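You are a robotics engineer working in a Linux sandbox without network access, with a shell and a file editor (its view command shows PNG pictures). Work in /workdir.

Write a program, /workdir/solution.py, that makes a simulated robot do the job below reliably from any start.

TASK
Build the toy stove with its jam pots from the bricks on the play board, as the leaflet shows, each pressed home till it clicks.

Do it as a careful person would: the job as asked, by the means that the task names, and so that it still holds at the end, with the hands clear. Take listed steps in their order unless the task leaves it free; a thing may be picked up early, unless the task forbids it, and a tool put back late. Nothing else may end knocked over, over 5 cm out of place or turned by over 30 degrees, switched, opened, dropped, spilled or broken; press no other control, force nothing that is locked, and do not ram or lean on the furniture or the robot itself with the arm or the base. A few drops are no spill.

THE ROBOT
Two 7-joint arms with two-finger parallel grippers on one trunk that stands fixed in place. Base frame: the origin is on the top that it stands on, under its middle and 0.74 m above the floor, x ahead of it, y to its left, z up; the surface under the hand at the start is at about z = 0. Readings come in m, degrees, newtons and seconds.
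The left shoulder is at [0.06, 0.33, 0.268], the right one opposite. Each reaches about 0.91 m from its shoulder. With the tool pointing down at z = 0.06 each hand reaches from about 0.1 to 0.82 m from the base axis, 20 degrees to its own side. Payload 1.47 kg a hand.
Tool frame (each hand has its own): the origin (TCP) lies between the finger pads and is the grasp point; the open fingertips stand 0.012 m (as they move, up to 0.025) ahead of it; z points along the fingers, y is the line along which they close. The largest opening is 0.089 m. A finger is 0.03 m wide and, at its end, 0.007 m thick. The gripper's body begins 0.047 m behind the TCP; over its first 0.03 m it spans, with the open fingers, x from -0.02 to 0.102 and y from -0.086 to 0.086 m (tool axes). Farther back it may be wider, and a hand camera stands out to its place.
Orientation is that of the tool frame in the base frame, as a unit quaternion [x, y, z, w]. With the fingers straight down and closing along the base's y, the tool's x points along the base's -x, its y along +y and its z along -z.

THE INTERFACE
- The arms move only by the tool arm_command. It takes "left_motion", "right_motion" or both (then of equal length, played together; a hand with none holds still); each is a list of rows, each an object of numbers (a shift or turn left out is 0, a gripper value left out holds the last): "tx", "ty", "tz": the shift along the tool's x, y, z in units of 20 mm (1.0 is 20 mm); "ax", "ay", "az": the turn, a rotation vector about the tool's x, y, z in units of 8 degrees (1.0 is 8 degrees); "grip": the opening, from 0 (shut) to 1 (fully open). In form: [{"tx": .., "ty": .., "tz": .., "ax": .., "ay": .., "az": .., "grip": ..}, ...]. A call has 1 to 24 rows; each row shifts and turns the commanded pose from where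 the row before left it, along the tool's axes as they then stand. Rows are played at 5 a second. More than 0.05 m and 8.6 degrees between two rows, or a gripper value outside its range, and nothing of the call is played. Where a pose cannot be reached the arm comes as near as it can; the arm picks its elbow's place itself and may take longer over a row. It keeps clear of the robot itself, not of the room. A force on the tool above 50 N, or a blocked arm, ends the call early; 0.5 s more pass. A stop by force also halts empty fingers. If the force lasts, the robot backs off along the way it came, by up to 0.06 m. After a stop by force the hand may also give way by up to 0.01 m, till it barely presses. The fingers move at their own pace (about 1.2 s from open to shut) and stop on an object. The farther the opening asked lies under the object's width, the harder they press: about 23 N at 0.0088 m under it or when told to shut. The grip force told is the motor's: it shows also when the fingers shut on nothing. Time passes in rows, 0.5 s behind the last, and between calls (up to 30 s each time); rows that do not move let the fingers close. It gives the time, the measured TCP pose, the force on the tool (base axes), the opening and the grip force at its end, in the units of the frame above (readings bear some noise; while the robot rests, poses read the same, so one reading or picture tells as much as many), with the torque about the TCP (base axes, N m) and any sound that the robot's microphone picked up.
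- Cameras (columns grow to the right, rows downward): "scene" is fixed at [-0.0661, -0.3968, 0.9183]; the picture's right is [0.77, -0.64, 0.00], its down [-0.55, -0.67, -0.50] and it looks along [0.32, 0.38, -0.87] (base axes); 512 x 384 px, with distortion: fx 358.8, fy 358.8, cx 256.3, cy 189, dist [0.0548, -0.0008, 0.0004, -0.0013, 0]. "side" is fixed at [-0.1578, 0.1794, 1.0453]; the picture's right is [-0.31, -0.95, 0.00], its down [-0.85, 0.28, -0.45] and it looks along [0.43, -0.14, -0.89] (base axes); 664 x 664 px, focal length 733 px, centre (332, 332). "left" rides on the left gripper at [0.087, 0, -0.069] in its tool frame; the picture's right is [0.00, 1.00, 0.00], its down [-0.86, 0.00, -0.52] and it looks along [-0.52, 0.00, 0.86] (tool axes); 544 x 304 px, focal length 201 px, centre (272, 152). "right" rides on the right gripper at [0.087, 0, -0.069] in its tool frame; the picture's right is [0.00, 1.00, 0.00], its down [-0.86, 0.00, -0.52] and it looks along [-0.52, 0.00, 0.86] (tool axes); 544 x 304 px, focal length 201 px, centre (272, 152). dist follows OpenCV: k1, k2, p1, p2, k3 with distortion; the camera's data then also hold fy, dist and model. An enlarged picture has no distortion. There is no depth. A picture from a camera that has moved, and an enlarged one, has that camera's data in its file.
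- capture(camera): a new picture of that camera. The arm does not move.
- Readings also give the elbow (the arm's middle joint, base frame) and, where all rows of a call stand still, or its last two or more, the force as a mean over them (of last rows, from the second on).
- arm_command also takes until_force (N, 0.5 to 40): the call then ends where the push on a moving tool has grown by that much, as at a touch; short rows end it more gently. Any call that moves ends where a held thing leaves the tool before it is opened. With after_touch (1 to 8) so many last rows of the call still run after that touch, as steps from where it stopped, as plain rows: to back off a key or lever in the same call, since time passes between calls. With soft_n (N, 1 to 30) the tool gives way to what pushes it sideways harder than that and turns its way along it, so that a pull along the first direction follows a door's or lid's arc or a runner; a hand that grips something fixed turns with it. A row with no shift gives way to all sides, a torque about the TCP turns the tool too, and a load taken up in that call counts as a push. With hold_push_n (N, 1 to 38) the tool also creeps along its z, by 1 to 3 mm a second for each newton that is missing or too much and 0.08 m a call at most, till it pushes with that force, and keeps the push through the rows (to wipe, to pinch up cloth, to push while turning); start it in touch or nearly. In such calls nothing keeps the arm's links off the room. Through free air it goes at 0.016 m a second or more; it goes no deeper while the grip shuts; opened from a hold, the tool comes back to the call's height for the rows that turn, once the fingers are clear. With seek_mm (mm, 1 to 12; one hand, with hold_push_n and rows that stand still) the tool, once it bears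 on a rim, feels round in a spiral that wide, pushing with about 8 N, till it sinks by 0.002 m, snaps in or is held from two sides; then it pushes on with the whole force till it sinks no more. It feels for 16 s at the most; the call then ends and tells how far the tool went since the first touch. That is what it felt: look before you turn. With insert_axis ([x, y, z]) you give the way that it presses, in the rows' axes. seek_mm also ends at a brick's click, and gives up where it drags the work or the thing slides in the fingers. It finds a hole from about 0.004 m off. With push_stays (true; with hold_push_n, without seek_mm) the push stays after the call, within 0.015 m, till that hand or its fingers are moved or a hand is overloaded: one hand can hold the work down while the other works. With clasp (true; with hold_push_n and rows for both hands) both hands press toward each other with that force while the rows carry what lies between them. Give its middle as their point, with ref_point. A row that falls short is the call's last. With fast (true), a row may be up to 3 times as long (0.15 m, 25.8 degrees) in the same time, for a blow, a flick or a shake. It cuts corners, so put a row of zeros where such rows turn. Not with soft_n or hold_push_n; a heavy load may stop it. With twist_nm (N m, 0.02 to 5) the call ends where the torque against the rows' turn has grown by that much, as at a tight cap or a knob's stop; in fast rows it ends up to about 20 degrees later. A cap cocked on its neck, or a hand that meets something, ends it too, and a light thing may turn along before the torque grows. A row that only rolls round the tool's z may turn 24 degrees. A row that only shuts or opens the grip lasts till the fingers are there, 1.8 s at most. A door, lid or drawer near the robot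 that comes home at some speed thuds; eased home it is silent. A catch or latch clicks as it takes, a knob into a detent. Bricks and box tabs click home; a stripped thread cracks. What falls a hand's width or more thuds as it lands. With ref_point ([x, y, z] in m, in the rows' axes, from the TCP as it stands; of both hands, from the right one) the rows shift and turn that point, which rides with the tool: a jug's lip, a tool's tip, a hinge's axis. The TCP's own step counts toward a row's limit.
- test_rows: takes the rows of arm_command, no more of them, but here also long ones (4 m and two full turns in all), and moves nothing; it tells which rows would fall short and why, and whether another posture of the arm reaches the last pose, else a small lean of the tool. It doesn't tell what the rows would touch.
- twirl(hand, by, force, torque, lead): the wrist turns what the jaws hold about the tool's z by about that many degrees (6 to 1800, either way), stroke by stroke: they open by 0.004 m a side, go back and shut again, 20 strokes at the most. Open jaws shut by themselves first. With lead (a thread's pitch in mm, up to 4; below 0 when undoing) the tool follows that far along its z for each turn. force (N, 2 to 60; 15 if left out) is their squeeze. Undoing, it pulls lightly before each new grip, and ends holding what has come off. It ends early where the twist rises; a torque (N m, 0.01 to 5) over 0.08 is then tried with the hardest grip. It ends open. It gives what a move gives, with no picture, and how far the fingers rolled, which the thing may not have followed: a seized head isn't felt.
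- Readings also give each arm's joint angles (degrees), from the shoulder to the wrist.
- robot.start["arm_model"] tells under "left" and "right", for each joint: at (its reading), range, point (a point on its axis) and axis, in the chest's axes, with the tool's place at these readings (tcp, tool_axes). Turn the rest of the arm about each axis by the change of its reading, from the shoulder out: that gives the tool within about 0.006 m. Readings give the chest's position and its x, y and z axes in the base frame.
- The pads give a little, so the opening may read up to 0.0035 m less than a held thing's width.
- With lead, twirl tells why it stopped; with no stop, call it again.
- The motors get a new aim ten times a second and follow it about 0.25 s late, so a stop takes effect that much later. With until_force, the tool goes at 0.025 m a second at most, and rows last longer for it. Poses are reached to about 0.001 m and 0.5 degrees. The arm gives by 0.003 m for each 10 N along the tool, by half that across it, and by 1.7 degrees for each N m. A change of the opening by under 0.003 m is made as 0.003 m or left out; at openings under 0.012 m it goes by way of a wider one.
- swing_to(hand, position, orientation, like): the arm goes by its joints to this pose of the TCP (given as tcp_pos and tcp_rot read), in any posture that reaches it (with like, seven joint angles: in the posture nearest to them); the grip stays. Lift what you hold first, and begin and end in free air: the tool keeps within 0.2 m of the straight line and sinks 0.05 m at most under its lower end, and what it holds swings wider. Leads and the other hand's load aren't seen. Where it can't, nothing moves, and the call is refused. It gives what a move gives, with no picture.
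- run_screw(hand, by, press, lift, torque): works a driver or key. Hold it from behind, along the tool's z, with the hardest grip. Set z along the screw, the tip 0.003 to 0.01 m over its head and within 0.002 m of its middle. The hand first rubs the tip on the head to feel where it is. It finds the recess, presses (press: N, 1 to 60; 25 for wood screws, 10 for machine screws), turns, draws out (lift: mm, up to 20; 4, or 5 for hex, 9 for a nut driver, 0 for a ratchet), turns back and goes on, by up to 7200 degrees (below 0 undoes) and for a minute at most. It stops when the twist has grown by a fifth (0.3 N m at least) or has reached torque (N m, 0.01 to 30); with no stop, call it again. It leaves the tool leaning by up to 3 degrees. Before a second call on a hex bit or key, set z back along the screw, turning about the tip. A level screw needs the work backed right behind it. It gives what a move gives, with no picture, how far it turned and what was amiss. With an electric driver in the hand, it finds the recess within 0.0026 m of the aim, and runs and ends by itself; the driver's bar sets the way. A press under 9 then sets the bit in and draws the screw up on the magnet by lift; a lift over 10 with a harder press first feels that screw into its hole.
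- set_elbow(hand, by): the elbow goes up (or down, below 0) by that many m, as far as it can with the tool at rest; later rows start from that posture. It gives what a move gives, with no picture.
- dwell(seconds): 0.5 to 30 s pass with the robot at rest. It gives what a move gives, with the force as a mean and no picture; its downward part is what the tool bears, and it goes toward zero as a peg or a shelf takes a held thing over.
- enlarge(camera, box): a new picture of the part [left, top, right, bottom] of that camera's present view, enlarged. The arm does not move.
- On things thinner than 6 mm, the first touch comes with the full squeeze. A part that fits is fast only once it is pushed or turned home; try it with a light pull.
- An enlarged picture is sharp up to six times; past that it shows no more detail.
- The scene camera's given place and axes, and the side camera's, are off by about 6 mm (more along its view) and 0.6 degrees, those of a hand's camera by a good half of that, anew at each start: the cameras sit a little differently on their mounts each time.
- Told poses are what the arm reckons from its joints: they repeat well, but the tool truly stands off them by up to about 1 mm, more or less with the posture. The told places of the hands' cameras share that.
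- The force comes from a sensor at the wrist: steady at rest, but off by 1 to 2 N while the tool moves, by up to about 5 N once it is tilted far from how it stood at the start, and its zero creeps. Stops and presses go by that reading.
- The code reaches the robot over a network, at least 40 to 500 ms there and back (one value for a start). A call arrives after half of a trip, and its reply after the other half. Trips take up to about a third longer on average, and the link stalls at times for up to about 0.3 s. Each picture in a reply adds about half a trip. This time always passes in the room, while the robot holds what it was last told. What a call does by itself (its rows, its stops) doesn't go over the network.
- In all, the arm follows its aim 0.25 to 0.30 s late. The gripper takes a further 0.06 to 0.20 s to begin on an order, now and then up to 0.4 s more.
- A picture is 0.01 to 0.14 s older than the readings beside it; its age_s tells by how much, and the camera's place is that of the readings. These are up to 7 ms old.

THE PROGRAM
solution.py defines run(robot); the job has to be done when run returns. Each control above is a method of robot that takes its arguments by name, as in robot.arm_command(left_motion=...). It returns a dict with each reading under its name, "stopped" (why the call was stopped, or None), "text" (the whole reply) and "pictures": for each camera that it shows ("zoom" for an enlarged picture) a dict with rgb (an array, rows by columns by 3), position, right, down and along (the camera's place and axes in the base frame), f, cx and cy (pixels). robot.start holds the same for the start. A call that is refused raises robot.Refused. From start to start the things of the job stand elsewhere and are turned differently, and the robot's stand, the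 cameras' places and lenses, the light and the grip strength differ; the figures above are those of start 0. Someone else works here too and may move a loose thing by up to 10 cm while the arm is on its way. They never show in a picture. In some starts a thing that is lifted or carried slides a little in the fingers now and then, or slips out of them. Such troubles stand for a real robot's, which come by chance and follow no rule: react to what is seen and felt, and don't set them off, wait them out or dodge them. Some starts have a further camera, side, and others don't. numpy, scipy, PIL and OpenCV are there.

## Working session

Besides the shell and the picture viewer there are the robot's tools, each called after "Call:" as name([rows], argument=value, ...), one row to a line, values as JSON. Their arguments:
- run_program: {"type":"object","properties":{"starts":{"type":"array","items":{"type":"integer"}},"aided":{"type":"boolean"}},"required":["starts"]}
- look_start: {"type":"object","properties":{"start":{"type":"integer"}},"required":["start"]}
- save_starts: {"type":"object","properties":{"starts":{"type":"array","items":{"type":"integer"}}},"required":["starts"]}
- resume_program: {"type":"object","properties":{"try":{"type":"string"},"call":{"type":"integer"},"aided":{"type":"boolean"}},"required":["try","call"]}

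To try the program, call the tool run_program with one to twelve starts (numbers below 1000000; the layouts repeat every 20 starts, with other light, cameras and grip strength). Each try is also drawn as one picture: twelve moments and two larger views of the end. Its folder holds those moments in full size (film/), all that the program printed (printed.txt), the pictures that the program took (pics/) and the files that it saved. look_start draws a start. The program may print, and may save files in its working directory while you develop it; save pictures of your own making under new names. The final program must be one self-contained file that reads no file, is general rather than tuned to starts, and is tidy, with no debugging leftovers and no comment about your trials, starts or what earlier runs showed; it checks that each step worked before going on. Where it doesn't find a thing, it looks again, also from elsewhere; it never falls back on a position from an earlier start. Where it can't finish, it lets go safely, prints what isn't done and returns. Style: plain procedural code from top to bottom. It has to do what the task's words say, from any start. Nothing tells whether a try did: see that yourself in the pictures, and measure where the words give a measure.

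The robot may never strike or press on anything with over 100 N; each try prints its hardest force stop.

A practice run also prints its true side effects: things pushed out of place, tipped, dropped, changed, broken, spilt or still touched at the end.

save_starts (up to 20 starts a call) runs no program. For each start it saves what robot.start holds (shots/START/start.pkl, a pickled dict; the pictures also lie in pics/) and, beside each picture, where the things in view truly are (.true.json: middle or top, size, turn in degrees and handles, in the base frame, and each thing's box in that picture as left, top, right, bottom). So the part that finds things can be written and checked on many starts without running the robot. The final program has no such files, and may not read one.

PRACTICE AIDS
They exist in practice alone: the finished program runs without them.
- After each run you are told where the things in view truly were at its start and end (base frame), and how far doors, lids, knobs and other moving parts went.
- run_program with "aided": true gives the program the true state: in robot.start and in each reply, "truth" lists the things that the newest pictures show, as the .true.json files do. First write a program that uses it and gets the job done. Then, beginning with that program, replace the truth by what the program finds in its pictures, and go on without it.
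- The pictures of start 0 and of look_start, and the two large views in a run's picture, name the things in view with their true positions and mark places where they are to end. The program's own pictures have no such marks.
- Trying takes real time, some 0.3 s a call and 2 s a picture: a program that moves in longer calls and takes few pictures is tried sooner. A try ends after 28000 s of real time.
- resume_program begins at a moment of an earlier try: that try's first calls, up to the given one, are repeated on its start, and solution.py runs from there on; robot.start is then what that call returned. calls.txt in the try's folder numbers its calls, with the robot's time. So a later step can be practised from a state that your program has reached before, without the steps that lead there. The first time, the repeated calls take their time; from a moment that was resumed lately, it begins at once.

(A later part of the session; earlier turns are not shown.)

View /workdir/v/side0.png

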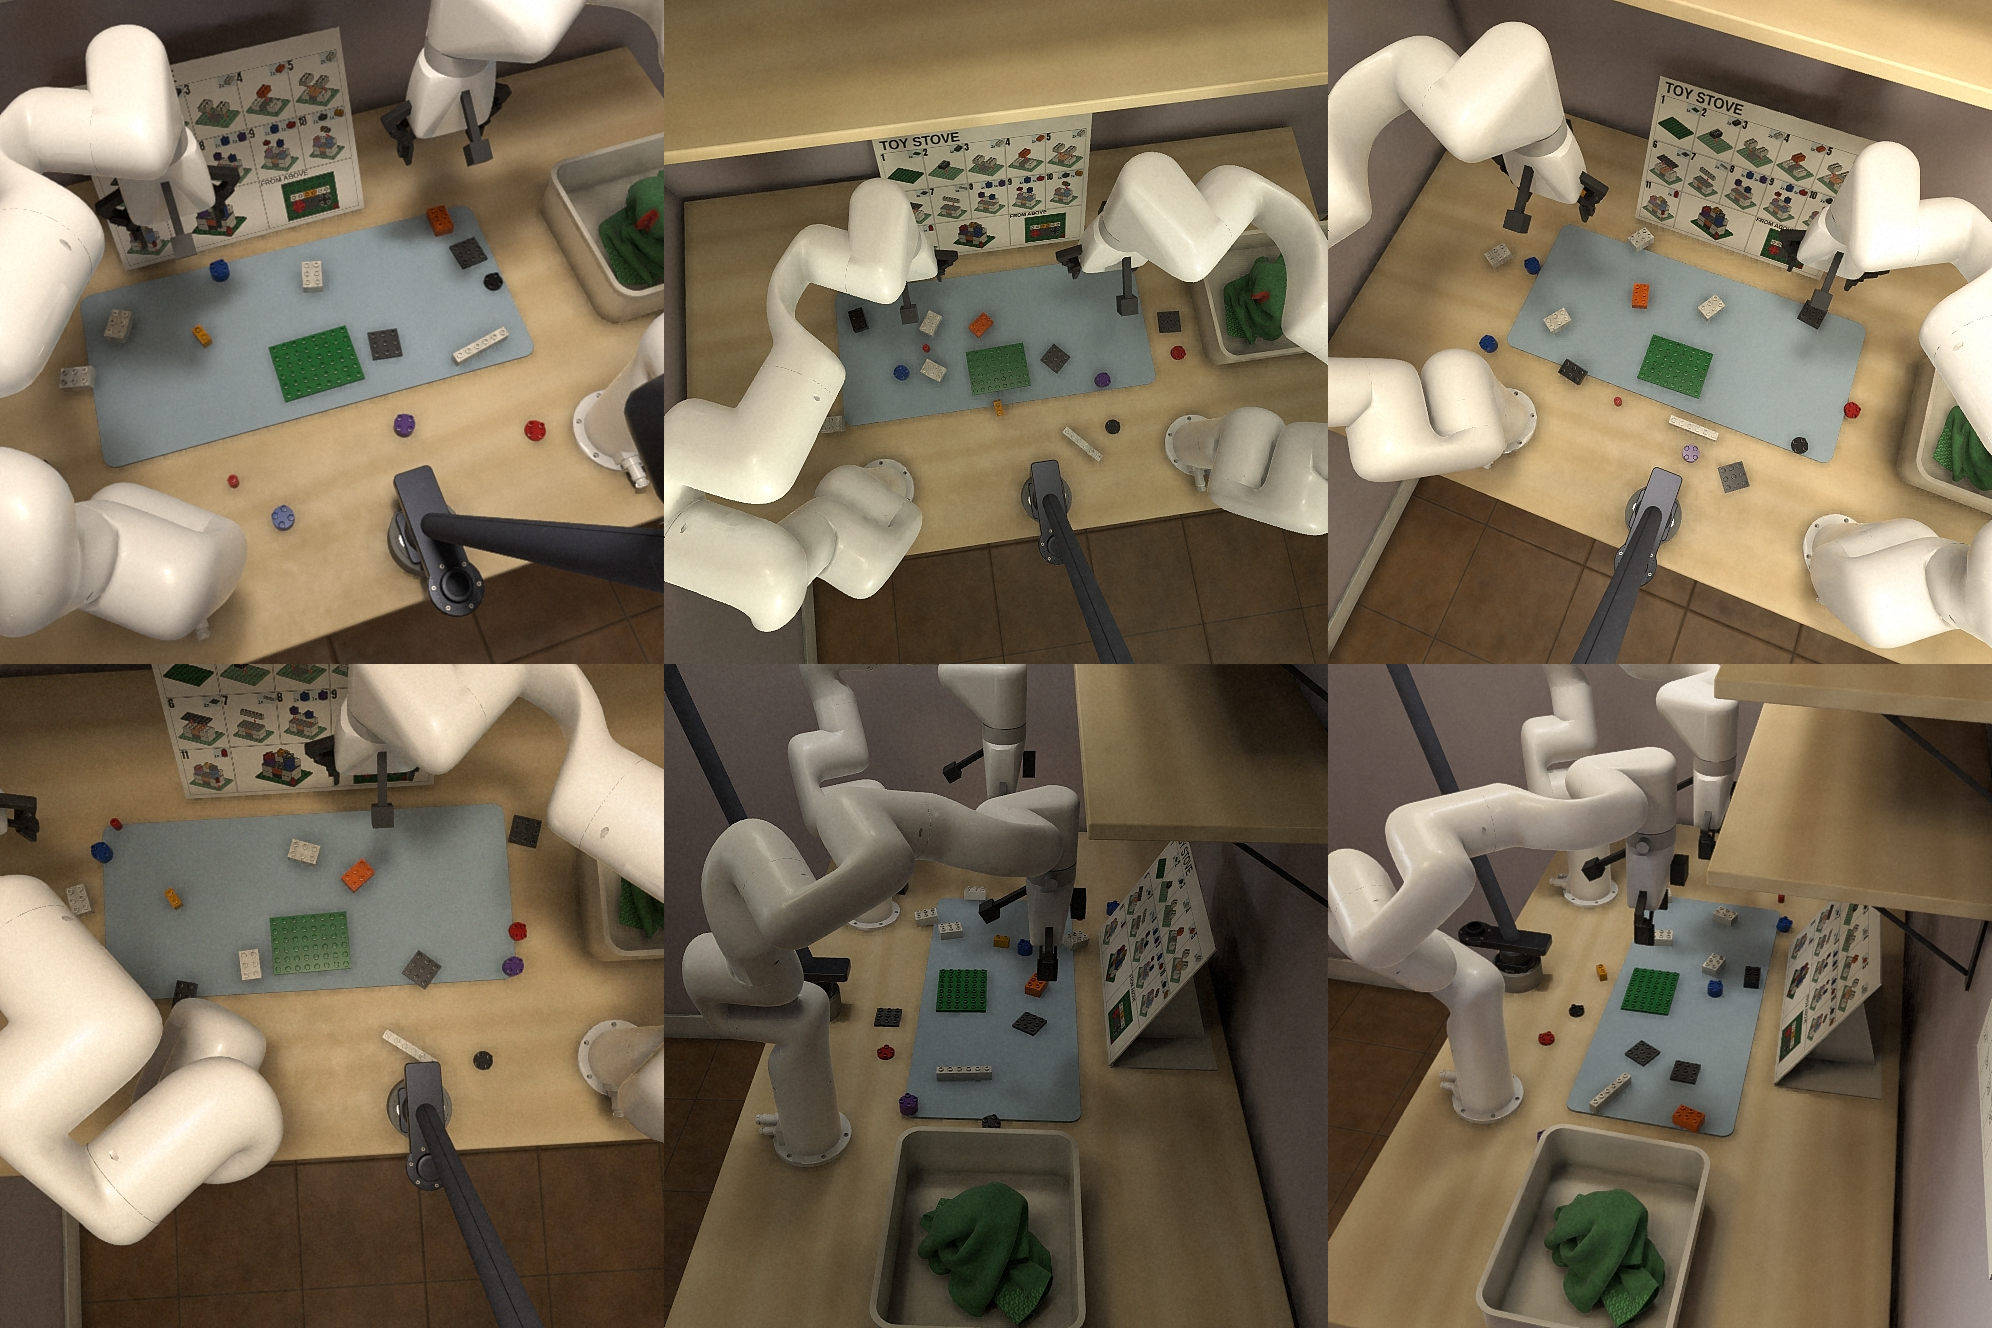

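View /workdir/v/side1.png

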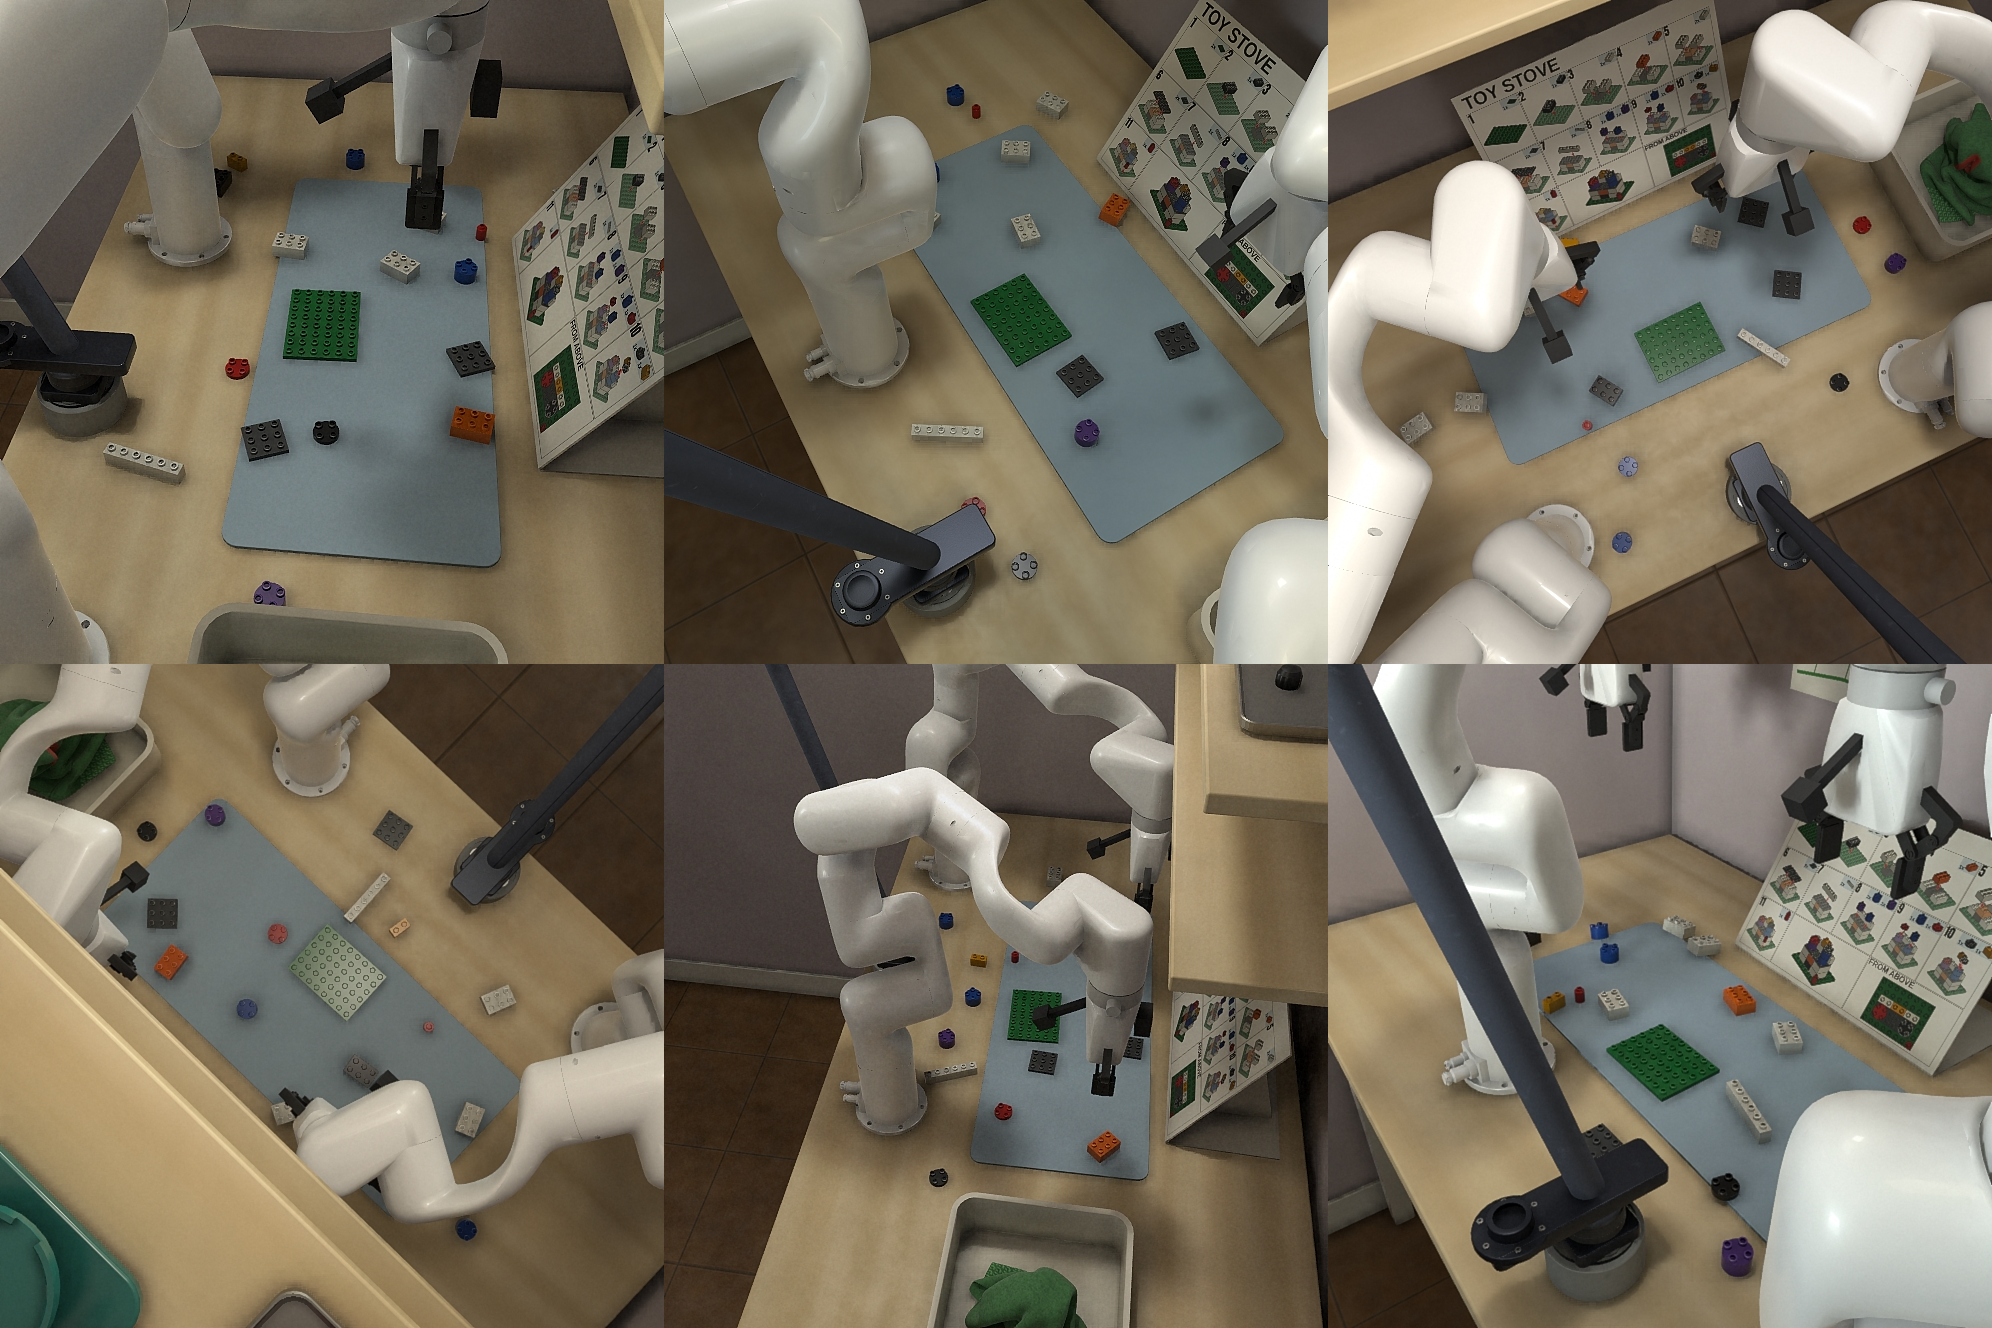

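View /workdir/v/side2.png

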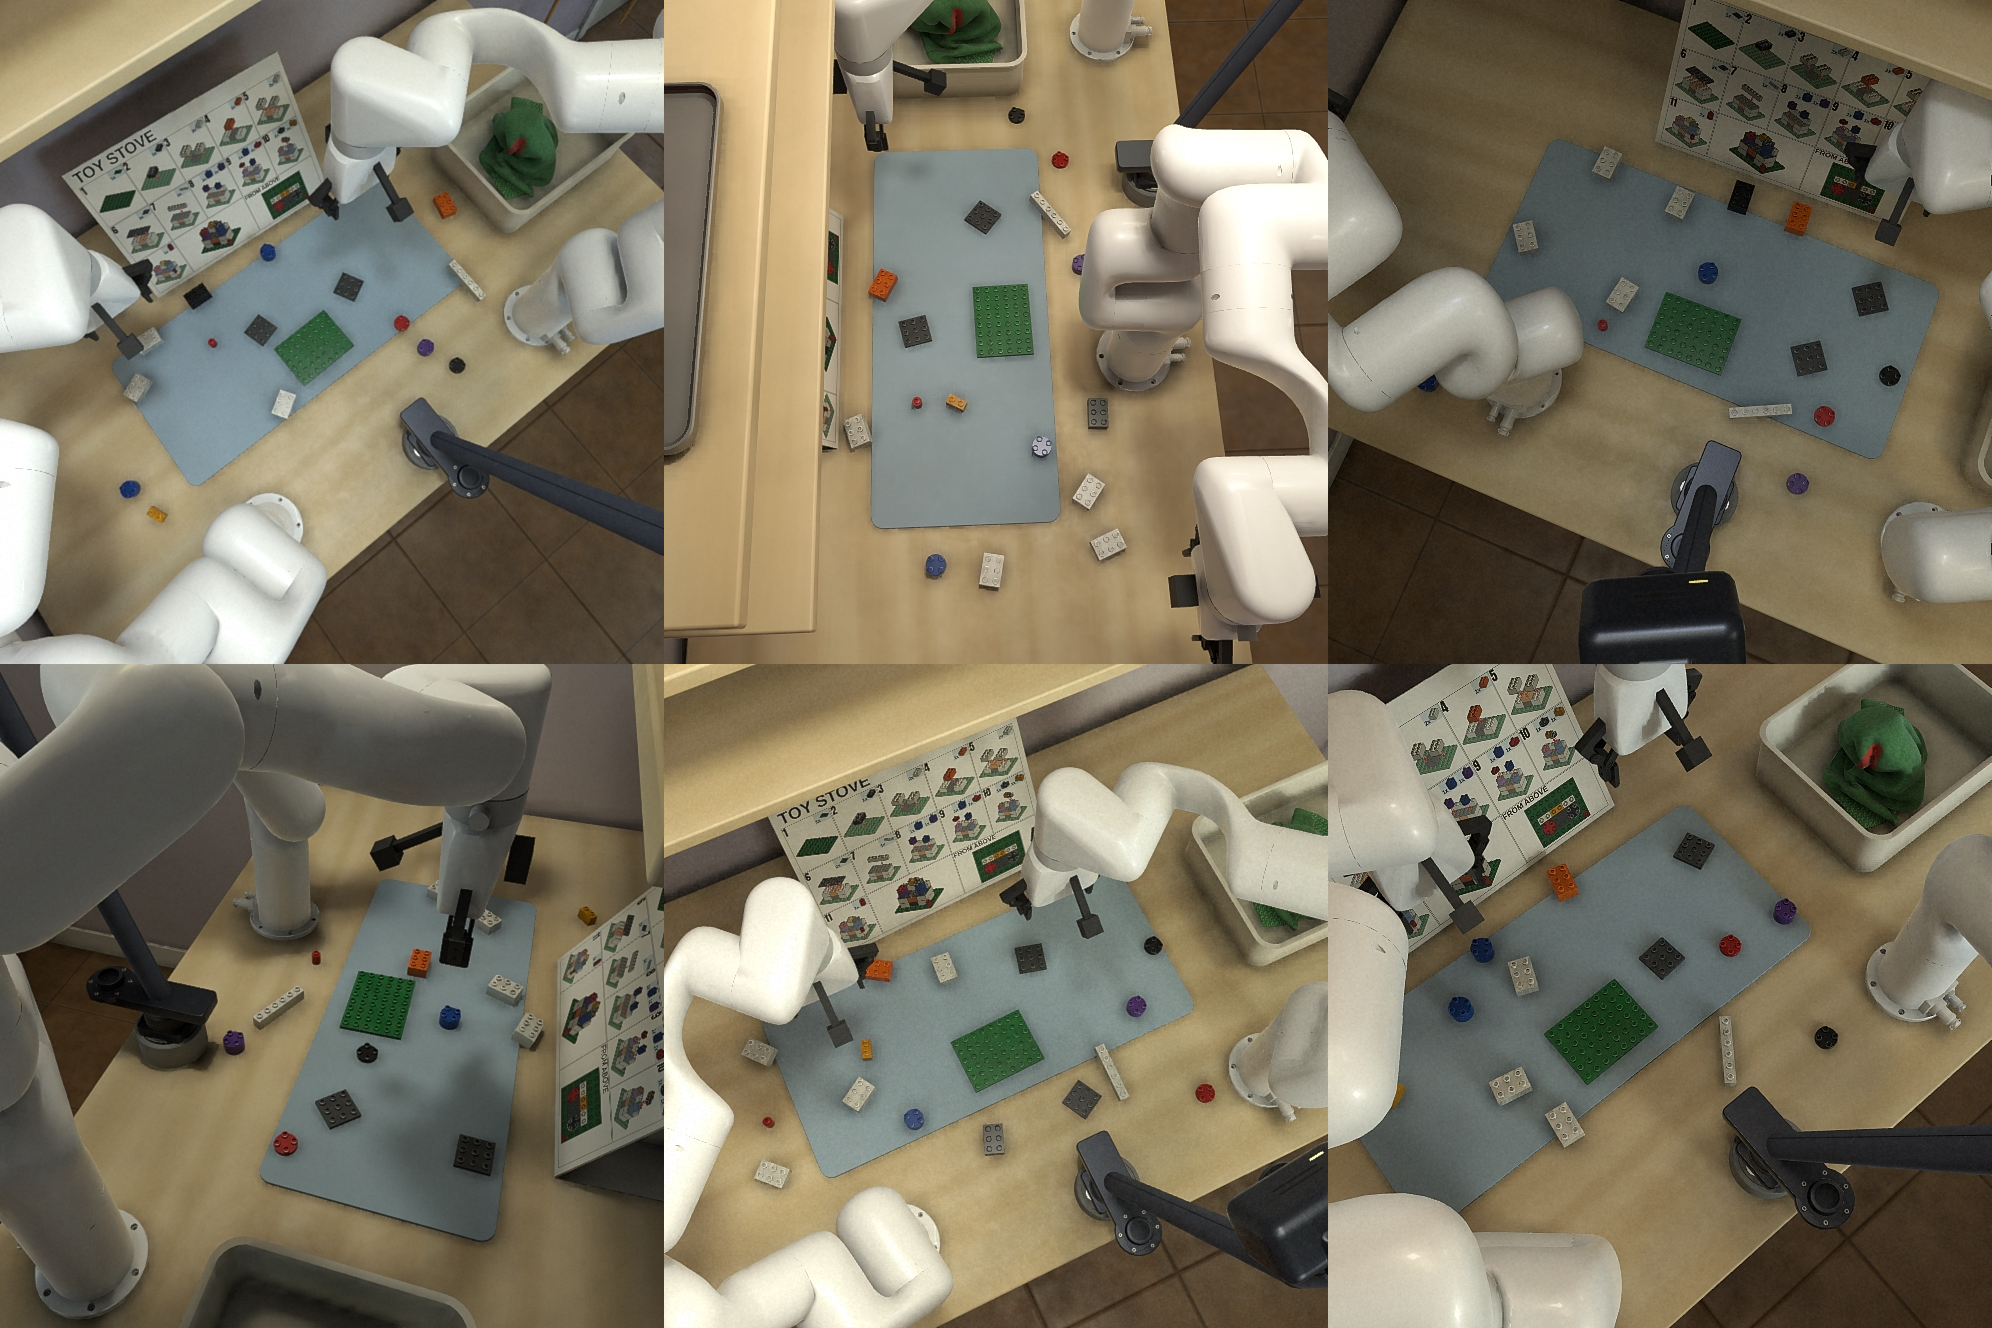

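```bash
cd /workdir; python3 -c "
import json,glob,os,pickle
import numpy as np
names=set()
allp=[]
for s in range(20):
    seen={}
    cams=[]
    for c in ['scene','side','left','right']:
        f=f'shots/{s}/pics/000_{c}.true.json'
        if not os.path.exists(f): continue
        cams.append(c)
        for t in json.load(open(f))['things']:
            seen[(t['name'],tuple(t['centre']))]=t
            names.add((t['name'],tuple(t['size'])))
    d=pickle.load(open(f'shots/{s}/start.pkl','rb'))
    b=[t for t in seen.values() if 'base' in t['name']][0]
    P=np.array([t['centre'] for t in seen.values()])
    print(s,list(d['pictures']),len(seen),b['centre'],b['yaw'],'x',P[:,0].min(),P[:,0].max(),'y',P[:,1].min(),P[:,1].max(),'tilts',[t['tilt'] for t in seen.values() if t['tilt']], d['left_tcp_pos'],d['right_tcp_pos'],d['chest position'], d['arm_model']['left']['point'][0], d['pictures']['scene']['position'], d['pictures']['left']['f'],d['pictures']['right']['f'])
for n in sorted(names): print(n)
"
```

```text
0 ['scene', 'right', 'left', 'side'] 16 [0.301, 0.061, 0.011] -90.0 x 0.087 0.506 y -0.26 0.491 tilts [8] [0.4179, 0.1991, 0.283] [0.434, -0.1597, 0.2887] [0.0, 0.0001, 0.268] [0.06, 0.33, 0.0] [-0.0661 -0.3968  0.9183] 200.9 200.9
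1 ['scene', 'right', 'left', 'side'] 16 [0.278, 0.059, 0.011] -88.0 x 0.094 0.576 y -0.339 0.423 tilts [7, 18] [0.42, 0.1944, 0.2806] [0.372, -0.1229, 0.3464] [0.0001, -0.0001, 0.2681] [0.06, 0.33, 0.0] [ 0.5798 -0.7376  0.6686] 200.9 200.9
2 ['scene', 'right', 'left', 'side'] 16 [0.278, 0.059, 0.011] -88.0 x 0.116 0.573 y -0.292 0.495 tilts [14, 8, 12] [0.3604, 0.2903, 0.351] [0.4463, -0.1223, 0.2511] [-0.0001, 0.0, 0.268] [0.06, 0.33, 0.0] [ 0.285  -0.6331  0.7282] 200.9 200.9
3 ['scene', 'right', 'left', 'side'] 16 [0.278, 0.159, 0.011] -88.0 x 0.068 0.449 y -0.213 0.538 tilts [17] [0.3774, 0.5184, 0.3513] [0.4591, 0.0598, 0.2681] [-0.0001, -0.0001, 0.2682] [0.06, 0.33, 0.0] [ 0.4939 -0.5646  0.6966] 200.9 200.9
4 ['scene', 'right', 'left', 'side'] 16 [0.278, 0.059, 0.011] -88.0 x 0.102 0.593 y -0.293 0.436 tilts [8, 17, 11, 12] [0.3545, 0.1668, 0.334] [0.434, -0.1594, 0.2576] [0.0, -0.0002, 0.2681] [0.06, 0.33, 0.0] [-0.0932  0.0157  0.7855] 200.9 200.9
5 ['scene', 'right', 'left', 'side'] 16 [0.278, 0.009, 0.011] -88.0 x 0.114 0.514 y -0.408 0.33 tilts [13] [0.371, 0.1261, 0.3037] [0.3326, -0.2064, 0.3481] [0.0, 0.0002, 0.268] [0.06, 0.33, 0.0] [ 0.1261 -0.8041  0.7612] 200.9 200.9
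6 ['scene', 'right', 'left', 'side'] 16 [0.278, 0.159, 0.011] -88.0 x 0.076 0.636 y -0.241 0.553 tilts [] [0.4218, 0.4822, 0.2726] [0.3915, 0.0153, 0.3426] [0.0, -0.0, 0.2681] [0.06, 0.33, 0.0] [-0.0973  0.0234  0.784 ] 200.9 200.9
7 ['scene', 'right', 'left', 'side'] 16 [0.278, 0.259, 0.011] -88.0 x 0.08 0.554 y -0.047 0.716 tilts [9] [0.0685, 0.7305, 0.2828] [0.4591, 0.0582, 0.2662] [-0.0002, -0.0, 0.2679] [0.06, 0.33, 0.0] [ 0.6085 -0.7226  0.8338] 200.9 200.9
8 ['scene', 'right', 'left', 'side'] 16 [0.278, 0.009, 0.011] -88.0 x 0.019 0.518 y -0.394 0.468 tilts [7, 90] [0.3499, 0.1761, 0.3323] [0.3714, -0.1251, 0.3293] [-0.0001, -0.0001, 0.2679] [0.06, 0.33, 0.0] [ 0.1921 -0.6715  0.7868] 200.9 200.9
9 ['scene', 'right', 'left', 'side'] 16 [0.281, -0.06, 0.011] -88.0 x 0.052 0.492 y -0.439 0.367 tilts [4] [0.4531, 0.0952, 0.2776] [0.4821, -0.3091, 0.2462] [-0.0, -0.0, 0.268] [0.06, 0.33, 0.0] [-0.0171 -0.2505  1.0661] 200.9 200.9
10 ['scene', 'right', 'left', 'side'] 16 [0.286, -0.084, 0.011] -87.0 x 0.067 0.469 y -0.464 0.341 tilts [9] [0.4613, 0.039, 0.2418] [0.4178, -0.4055, 0.2752] [-0.0, 0.0001, 0.268] [0.06, 0.33, 0.0] [ 0.115  -0.8881  0.541 ] 200.9 200.9
11 ['scene', 'right', 'left', 'side'] 16 [0.228, 0.209, 0.011] -88.0 x 0.079 0.463 y -0.122 0.615 tilts [11, 12, 14] [0.3628, 0.521, 0.3507] [0.3205, 0.0022, 0.3419] [-0.0, 0.0, 0.2681] [0.06, 0.33, 0.0] [ 0.5147 -1.1731  0.9906] 200.9 200.9
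12 ['scene', 'right', 'left', 'side'] 16 [0.278, 0.059, 0.011] -88.0 x 0.078 0.598 y -0.344 0.49 tilts [20, 7] [0.4489, 0.2892, 0.2733] [0.3761, -0.11, 0.2947] [0.0, -0.0001, 0.268] [0.06, 0.33, 0.0] [-0.128  -0.3666  0.8738] 200.9 200.9
13 ['scene', 'right', 'left', 'side'] 16 [0.278, 0.259, 0.011] -88.0 x 0.13 0.521 y -0.152 0.67 tilts [12, 7] [0.0687, 0.7304, 0.3189] [0.4629, 0.018, 0.2628] [-0.0001, -0.0001, 0.2681] [0.06, 0.33, 0.0] [0.0901 0.258  1.1144] 200.9 200.9
14 ['scene', 'right', 'left', 'side'] 16 [0.228, 0.109, 0.011] -88.0 x -0.001 0.467 y -0.199 0.462 tilts [9, 9] [0.2552, 0.6797, 0.3119] [0.4556, -0.0788, 0.2691] [0.0001, 0.0, 0.2681] [0.06, 0.33, 0.0] [-0.2162 -0.2934  0.8258] 200.9 200.9
15 ['scene', 'right', 'left', 'side'] 16 [0.278, 0.159, 0.011] -88.0 x 0.039 0.589 y -0.124 0.483 tilts [12] [0.3778, 0.4534, 0.2995] [0.3896, 0.0391, 0.2834] [0.0, 0.0001, 0.268] [0.06, 0.33, 0.0] [-0.1014  0.0349  0.7851] 200.9 200.9
16 ['scene', 'right', 'left', 'side'] 16 [0.278, 0.059, 0.011] -88.0 x 0.068 0.626 y -0.264 0.47 tilts [8, 4] [0.3753, 0.2707, 0.3212] [0.3835, -0.0813, 0.2872] [-0.0001, 0.0, 0.2679] [0.06, 0.33, 0.0] [ 0.2429 -0.7204  0.716 ] 200.9 200.9
17 ['scene', 'right', 'left', 'side'] 16 [0.278, 0.059, 0.011] -88.0 x 0.072 0.55 y -0.261 0.39 tilts [] [0.44, 0.1423, 0.2588] [0.4378, -0.1494, 0.2789] [0.0001, -0.0001, 0.2679] [0.06, 0.33, 0.0] [ 0.2284 -0.7153  0.6172] 200.9 200.9
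18 ['scene', 'right', 'left', 'side'] 16 [0.278, -0.141, 0.011] -88.0 x 0.106 0.615 y -0.527 0.194 tilts [6] [0.4628, 0.0163, 0.3149] [0.4721, -0.4416, 0.2935] [-0.0001, 0.0001, 0.2679] [0.06, 0.33, 0.0] [ 0.4405 -0.9123  0.7272] 200.9 200.9
19 ['scene', 'right', 'left', 'side'] 16 [0.278, -0.091, 0.011] -88.0 x 0.151 0.589 y -0.481 0.354 tilts [13, 17, 10] [0.4611, 0.0391, 0.2568] [0.4099, -0.3427, 0.2657] [0.0002, 0.0001, 0.2679] [0.06, 0.33, 0.0] [-0.0942 -0.0135  0.7843] 200.9 200.9
('black round plate', (0.032, 0.032, 0.011))
('black two-by-three brick', (0.048, 0.032, 0.023))
('blue round brick', (0.032, 0.032, 0.023))
('dark grey three-by-three building plate', (0.048, 0.048, 0.011))
('green base plate', (0.128, 0.096, 0.011))
('orange two-by-three brick', (0.048, 0.032, 0.023))
('purple round brick', (0.032, 0.032, 0.023))
('red round brick', (0.016, 0.016, 0.023))
('red round plate', (0.032, 0.032, 0.011))
('white one-by-six brick', (0.096, 0.016, 0.023))
('white two-by-three brick', (0.048, 0.032, 0.023))
('yellow one-by-two brick', (0.032, 0.016, 0.023))
```

```bash
cd /workdir; python3 -c "
import json,glob,os
for s in range(8,20):
    seen={}
    cams=[]
    for c in ['scene','side','left','right']:
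        f=f'shots/{s}/pics/000_{c}.true.json'
        if not os.path.exists(f): continue
        cams.append(c)
        for t in json.load(open(f))['things']:
            seen[(t['name'],tuple(t['centre']))]=t
    print('=== start',s)
    print('; '.join('%s %.3f %.3f y%d%s'%(''.join(w[:3] for w in t['name'].replace('-by-',' ').split()[:3]),t['centre'][0],t['centre'][1],t['yaw'],' T%d'%t['tilt'] if t['tilt'] else '') for t in seen.values()))
"
cat > solution.py <<'EOF'
import numpy as np, time, pickle
def run(robot):
    print([m for m in dir(robot) if not m.startswith('_')])
    print(robot.start.get('truth'))
    t0=time.time()
    for box in ([260,60,500,300],[260,70,380,190],[380,70,500,190],[260,160,380,280],[380,160,500,280]):
        pass
    r=robot.enlarge(camera='side',box=[300,70,560,280])
    print({k:v for k,v in r.items() if k!='pictures'})
    print({c:{a:(b.shape if a=='rgb' else b) for a,b in p.items()} for c,p in r['pictures'].items()})
    r=robot.enlarge(camera='left',box=[200,100,350,250])
    print({k:v for k,v in r.items() if k!='pictures'})
    print({c:{a:(b.shape if a=='rgb' else b) for a,b in p.items()} for c,p in r['pictures'].items()})
    r=robot.enlarge(camera='left',box=[200,100,290,150])
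    print({c:{a:(b.shape if a=='rgb' else b) for a,b in p.items()} for c,p in r['pictures'].items()})
    r=robot.enlarge(camera='left',box=[0,0,544,304])
    print({c:{a:(b.shape if a=='rgb' else b) for a,b in p.items()} for c,p in r['pictures'].items()})
    r=robot.arm_command(left_motion=[{'tz':-0.5}])
    print({k:v for k,v in r.items() if k!='pictures'})
    print({c:{a:(b.shape if a=='rgb' else b) for a,b in p.items()} for c,p in r['pictures'].items()})
    r=robot.capture(camera='left')
    print({k:v for k,v in r.items() if k!='pictures'})
    r=robot.test_rows(left_motion=[{'tz':5},{'tx':-50}])
    print(r)
    print(time.time()-t0)
EOF
```

```text
=== start 8
grebaspla 0.278 0.009 y-88; blatwothr 0.252 0.157 y-146; whitwothr 0.427 -0.110 y-130; whitwothr 0.326 0.468 y101; oratwothr 0.434 0.143 y36; whitwothr 0.328 0.370 y-118 T7; whitwothr 0.448 0.214 y177; dargrethr 0.438 -0.210 y51; dargrethr 0.293 -0.204 y-31; whionesix 0.208 -0.114 y-149; purroubri 0.248 -0.394 y120; bluroubri 0.019 0.231 y137; redroupla 0.337 -0.378 y94; bluroubri 0.123 0.174 y-149; yelonetwo 0.518 0.112 y63 T90; blaroupla 0.103 -0.208 y16
=== start 9
grebaspla 0.281 -0.060 y-88; blatwothr 0.368 0.076 y-82; whitwothr 0.136 0.155 y-22; whitwothr 0.305 0.252 y-158; oratwothr 0.453 -0.261 y7; whitwothr 0.441 0.253 y4; whitwothr 0.492 0.038 y-27; dargrethr 0.407 -0.327 y-137; dargrethr 0.052 -0.154 y-81; whionesix 0.163 -0.107 y2 T4; purroubri 0.235 -0.375 y-55; bluroubri 0.423 -0.122 y-142; redroupla 0.303 -0.171 y-148; bluroubri 0.433 0.367 y-94; yelonetwo 0.161 -0.037 y-10; blaroupla 0.329 -0.439 y-94
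=== start 10
grebaspla 0.286 -0.084 y-87; blatwothr 0.452 0.064 y-60; whitwothr 0.422 0.148 y-149; whitwothr 0.394 0.274 y86 T9; oratwothr 0.436 -0.370 y-132; whitwothr 0.279 0.341 y91; whitwothr 0.285 0.196 y111; dargrethr 0.469 -0.138 y176; dargrethr 0.314 -0.197 y-3; whionesix 0.151 -0.247 y-156; purroubri 0.129 -0.168 y-51; bluroubri 0.160 -0.055 y56; redroupla 0.258 -0.319 y167; bluroubri 0.067 0.159 y94; yelonetwo 0.155 0.050 y-5; blaroupla 0.170 -0.464 y-65
=== start 11
grebaspla 0.228 0.209 y-88; blatwothr 0.224 0.615 y-169; whitwothr 0.463 0.490 y101 T11; whitwothr 0.239 0.350 y-101; oratwothr 0.399 0.252 y75; whitwothr 0.393 0.143 y-121; whitwothr 0.458 0.412 y176 T12; dargrethr 0.407 -0.064 y-145; dargrethr 0.079 0.131 y-87; whionesix 0.253 0.063 y75; purroubri 0.111 -0.087 y-111; bluroubri 0.312 0.479 y-39; redroupla 0.192 -0.122 y-23; bluroubri 0.340 0.558 y7 T14; yelonetwo 0.170 0.406 y-167; blaroupla 0.158 -0.011 y169
=== start 12
grebaspla 0.278 0.059 y-88; blatwothr 0.505 0.180 y-91 T20; whitwothr 0.223 0.173 y123; whitwothr 0.421 0.376 y114; oratwothr 0.353 -0.344 y166; whitwothr 0.487 0.310 y87; whitwothr 0.598 0.333 y-119; dargrethr 0.371 0.122 y-164; dargrethr 0.335 -0.072 y-152; whionesix 0.198 -0.265 y3 T7; purroubri 0.143 -0.113 y-61; bluroubri 0.493 0.014 y-58; redroupla 0.210 -0.108 y-75; bluroubri 0.273 0.490 y86; yelonetwo 0.205 0.476 y22; blaroupla 0.078 -0.140 y8
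=== start 13
grebaspla 0.278 0.259 y-88; blatwothr 0.130 0.429 y87; whitwothr 0.313 0.670 y-101; whitwothr 0.131 0.639 y-157; oratwothr 0.481 0.190 y62; whitwothr 0.155 0.556 y-126; whitwothr 0.521 0.445 y-72 T12; dargrethr 0.427 0.274 y-77; dargrethr 0.305 0.062 y142; whionesix 0.185 0.064 y126 T7; purroubri 0.137 0.161 y110; bluroubri 0.225 0.482 y-117; redroupla 0.159 -0.053 y144; bluroubri 0.398 0.659 y-92; yelonetwo 0.360 0.404 y-28; blaroupla 0.234 -0.152 y-113
=== start 14
grebaspla 0.228 0.109 y-88; blatwothr 0.466 0.122 y-176 T9; whitwothr 0.434 0.344 y177; whitwothr 0.240 0.235 y-10; oratwothr 0.467 0.023 y4 T9; whitwothr 0.416 0.209 y-4; whitwothr 0.269 0.415 y36; dargrethr 0.387 -0.129 y35; dargrethr 0.260 -0.073 y35; whionesix 0.152 -0.032 y-64; purroubri 0.072 -0.125 y72; bluroubri -0.001 0.462 y144; redroupla 0.184 -0.127 y177; bluroubri 0.326 0.124 y-144; blaroupla 0.282 -0.199 y66; redroubri 0.184 0.245 y-5
=== start 15
grebaspla 0.278 0.159 y-88; blatwothr 0.039 0.420 y-89; whitwothr 0.509 0.165 y73 T12; whitwothr 0.321 0.478 y-116; oratwothr 0.322 0.264 y90; whitwothr 0.465 0.240 y160; whitwothr 0.413 0.408 y-36; dargrethr 0.461 -0.069 y-1; dargrethr 0.272 -0.051 y-48; whionesix 0.130 0.107 y63; purroubri 0.090 0.018 y93; bluroubri 0.391 0.154 y169; redroupla 0.222 -0.124 y69; bluroubri 0.373 0.312 y144; yelonetwo 0.589 0.483 y-52; blaroupla 0.286 0.055 y-119
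=== start 16
grebaspla 0.278 0.059 y-88; blatwothr 0.146 0.128 y-21; whitwothr 0.442 0.418 y40 T8; whitwothr 0.245 0.470 y45; oratwothr 0.492 0.185 y-123; whitwothr 0.445 0.081 y177; whitwothr 0.304 0.296 y-58; dargrethr 0.402 -0.062 y75; dargrethr 0.145 -0.032 y119; whionesix 0.163 -0.094 y179 T4; purroubri 0.246 -0.184 y100; bluroubri 0.229 0.231 y-177; redroupla 0.068 -0.220 y-108; bluroubri 0.626 0.301 y-163; yelonetwo 0.369 0.256 y-19; blaroupla 0.333 -0.264 y-165
=== start 17
grebaspla 0.278 0.059 y-88; blatwothr 0.449 0.390 y-160; whitwothr 0.290 0.203 y78; whitwothr 0.202 0.178 y173; oratwothr 0.499 -0.038 y166; whitwothr 0.550 0.284 y-89; whitwothr 0.411 0.096 y-21; dargrethr 0.419 -0.229 y23; dargrethr 0.310 -0.076 y6; whionesix 0.144 -0.056 y-36; purroubri 0.251 -0.261 y-91; bluroubri 0.482 0.118 y145; redroupla 0.262 -0.165 y3; bluroubri 0.425 0.193 y40; yelonetwo 0.380 0.332 y-63; blaroupla 0.072 -0.177 y102
=== start 18
grebaspla 0.278 -0.141 y-88; blatwothr 0.106 0.194 y-84; whitwothr 0.224 0.045 y-20; whitwothr 0.615 0.183 y106; oratwothr 0.428 -0.372 y177; whitwothr 0.446 -0.221 y77; whitwothr 0.312 0.173 y72; dargrethr 0.431 -0.452 y111; dargrethr 0.164 -0.527 y29; whionesix 0.187 -0.353 y-11 T6; purroubri 0.154 -0.225 y-34; bluroubri 0.111 0.001 y-99; redroupla 0.300 -0.323 y-97; bluroubri 0.467 -0.001 y36; yelonetwo 0.148 -0.079 y114; blaroupla 0.243 -0.445 y173
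=== start 19
grebaspla 0.278 -0.091 y-88; blatwothr 0.314 0.324 y-71; whitwothr 0.511 0.135 y96 T13; whitwothr 0.550 0.270 y-17; oratwothr 0.366 -0.204 y39; whitwothr 0.379 0.124 y-75; whitwothr 0.364 0.253 y-11 T17; dargrethr 0.506 -0.194 y-68 T10; dargrethr 0.219 -0.300 y-166; whionesix 0.151 -0.150 y-135; purroubri 0.303 -0.220 y-95; bluroubri 0.229 0.354 y-153; redroupla 0.297 -0.481 y82; bluroubri 0.155 0.056 y116; yelonetwo 0.589 0.159 y162; blaroupla 0.171 -0.455 y-72
```

Call:
run_program(starts=[2], aided=true)

```text
start 2: the program ran to its end; ended at 2 s after 7 calls; force stops 0; side effects: none; picture: runs/002_start2/film.png
truly, at the start (base frame, m): green base plate middle [0.278, 0.059, 0.011], turned -88.0 degrees; black two-by-three brick middle [0.193, 0.243, 0.016], turned 78.0 degrees; white two-by-three brick middle [0.418, 0.033, 0.018], turned -31.0 degrees; white two-by-three brick middle [0.373, 0.495, 0.012], turned 146.0 degrees; orange two-by-three brick middle [0.391, 0.178, 0.018], turned -164.0 degrees; white two-by-three brick middle [0.514, 0.226, 0.016], turned 149.0 degrees; white two-by-three brick middle [0.28, 0.314, 0.018], turned 144.0 degrees; dark grey three-by-three building plate middle [0.482, -0.166, 0.011], turned 170.0 degrees; dark grey three-by-three building plate middle [0.116, -0.116, 0.005], turned 126.0 degrees; white one-by-six brick middle [0.174, -0.015, 0.012], turned -90.0 degrees; purple round brick middle [0.128, -0.026, 0.012], turned 109.0 degrees; blue round brick middle [0.376, 0.417, 0.012], turned -46.0 degrees; red round plate middle [0.317, -0.292, 0.009], turned 165.0 degrees; blue round brick middle [0.188, 0.425, 0.012], turned 76.0 degrees; yellow one-by-two brick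 middle [0.573, 0.392, 0.012], turned 4.0 degrees; black round plate middle [0.215, -0.214, 0.011], turned 121.0 degrees
truly, at the end (base frame, m): green base plate middle [0.278, 0.059, 0.011], turned -88.0 degrees; black two-by-three brick middle [0.193, 0.243, 0.016], turned 78.0 degrees; white two-by-three brick middle [0.418, 0.033, 0.018], turned -31.0 degrees; white two-by-three brick middle [0.373, 0.495, 0.012], turned 146.0 degrees; orange two-by-three brick middle [0.391, 0.178, 0.018], turned -164.0 degrees; white two-by-three brick middle [0.514, 0.226, 0.016], turned 149.0 degrees; white two-by-three brick middle [0.28, 0.314, 0.018], turned 144.0 degrees; dark grey three-by-three building plate middle [0.482, -0.166, 0.011], turned 170.0 degrees; dark grey three-by-three building plate middle [0.116, -0.116, 0.005], turned 126.0 degrees; white one-by-six brick middle [0.174, -0.015, 0.012], turned -90.0 degrees; purple round brick middle [0.128, -0.026, 0.012], turned 109.0 degrees; blue round brick middle [0.376, 0.417, 0.012], turned -46.0 degrees; red round plate middle [0.317, -0.292, 0.009], turned 165.0 degrees; blue round brick middle [0.188, 0.425, 0.012], turned 76.0 degrees; yellow one-by-two brick middle [0.573, 0.392, 0.012], turned 4.0 degrees; black round plate middle [0.215, -0.214, 0.011], turned 121.0 degrees
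en base plate', 'centre': [0.278, 0.059, 0.011], 'size': [0.128, 0.096, 0.011], 'yaw': -88.0, 'tilt': 0, 'foot_top_z': [0.006, 0.017]}, {'name': 'black two-by-three brick', 'centre': [0.193, 0.243, 0.016], 'size': [0.048, 0.032, 0.023], 'yaw': 78.0, 'tilt': 14, 'foot_top_z': [0.0, 0.033]}, {'name': 'white two-by-three brick', 'centre': [0.418, 0.033, 0.018], 'size': [0.048, 0.032, 0.023], 'yaw': -31.0, 'tilt': 0, 'foot_top_z': [0.006, 0.029]}, {'name': 'white two-by-three brick', 'centre': [0.373, 0.495, 0.012], 'size': [0.048, 0.032, 0.023], 'yaw': 146.0, 'tilt': 0, 'foot_top_z': [0.0, 0.023]}, {'name': 'orange two-by-three brick', 'centre': [0.391, 0.178, 0.018], 'size': [0.048, 0.032, 0.023], 'yaw': -164.0, 'tilt': 0, 'foot_top_z': [0.006, 0.029]}, {'name': 'white two-by-three brick', 'centre': [0.514, 0.226, 0.016], 'size': [0.048, 0.032, 0.023], 'yaw': 149.0, 'tilt': 8, 'foot_top_z': [0.0, 0.031]}, {'name': 'white two-by-three brick', 'centre': [0.28, 0.314, 0.018], 'size': [0.048, 0.032, 0.023], 'yaw': 144.0, 'tilt': 0, 'foot_top_z': [0.006, 0.029]}, {'name': 'dark grey three-by-three building plate', 'centre': [0.482, -0.166, 0.011], 'size': [0.048, 0.048, 0.011], 'yaw': 170.0, 'tilt': 0, 'foot_top_z': [0.006, 0.017]}, {'name': 'dark grey three-by-three building plate', 'centre': [0.116, -0.116, 0.005], 'size': [0.048, 0.048, 0.011], 'yaw': 126.0, 'tilt': 0, 'foot_top_z': [0.0, 0.011]}, {'name': 'white one-by-six brick', 'centre': [0.174, -0.015, 0.012], 'size': [0.096, 0.016, 0.023], 'yaw': -90.0, 'tilt': 0, 'foot_top_z': [0.0, 0.023]}, {'name': 'purple round brick', 'centre': [0.128, -0.026, 0.012], 'size': [0.032, 0.032, 0.023], 'yaw': 109.0, 'tilt': 0, 'foot_top_z': [0.0, 0.023]}, {'name': 'blue round brick', 'centre': [0.376, 0.417, 0.012], 'size': [0.032, 0.032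, 0.023], 'yaw': -46.0, 'tilt': 0, 'foot_top_z': [0.0, 0.023]}, {'name': 'red round plate', 'centre': [0.317, -0.292, 0.009], 'size': [0.032, 0.032, 0.011], 'yaw': 165.0, 'tilt': 12, 'foot_top_z': [0.0, 0.017]}, {'name': 'blue round brick', 'centre': [0.188, 0.425, 0.012], 'size': [0.032, 0.032, 0.023], 'yaw': 76.0, 'tilt': 0, 'foot_top_z': [0.0, 0.023]}, {'name': 'yellow one-by-two brick', 'centre': [0.573, 0.392, 0.012], 'size': [0.032, 0.016, 0.023], 'yaw': 4.0, 'tilt': 0, 'foot_top_z': [0.0, 0.023]}, {'name': 'black round plate', 'centre': [0.215, -0.214, 0.011], 'size': [0.032, 0.032, 0.011], 'yaw': 121.0, 'tilt': 0, 'foot_top_z': [0.006, 0.017]}], 'pictures': {}}
6.899050235748291
```

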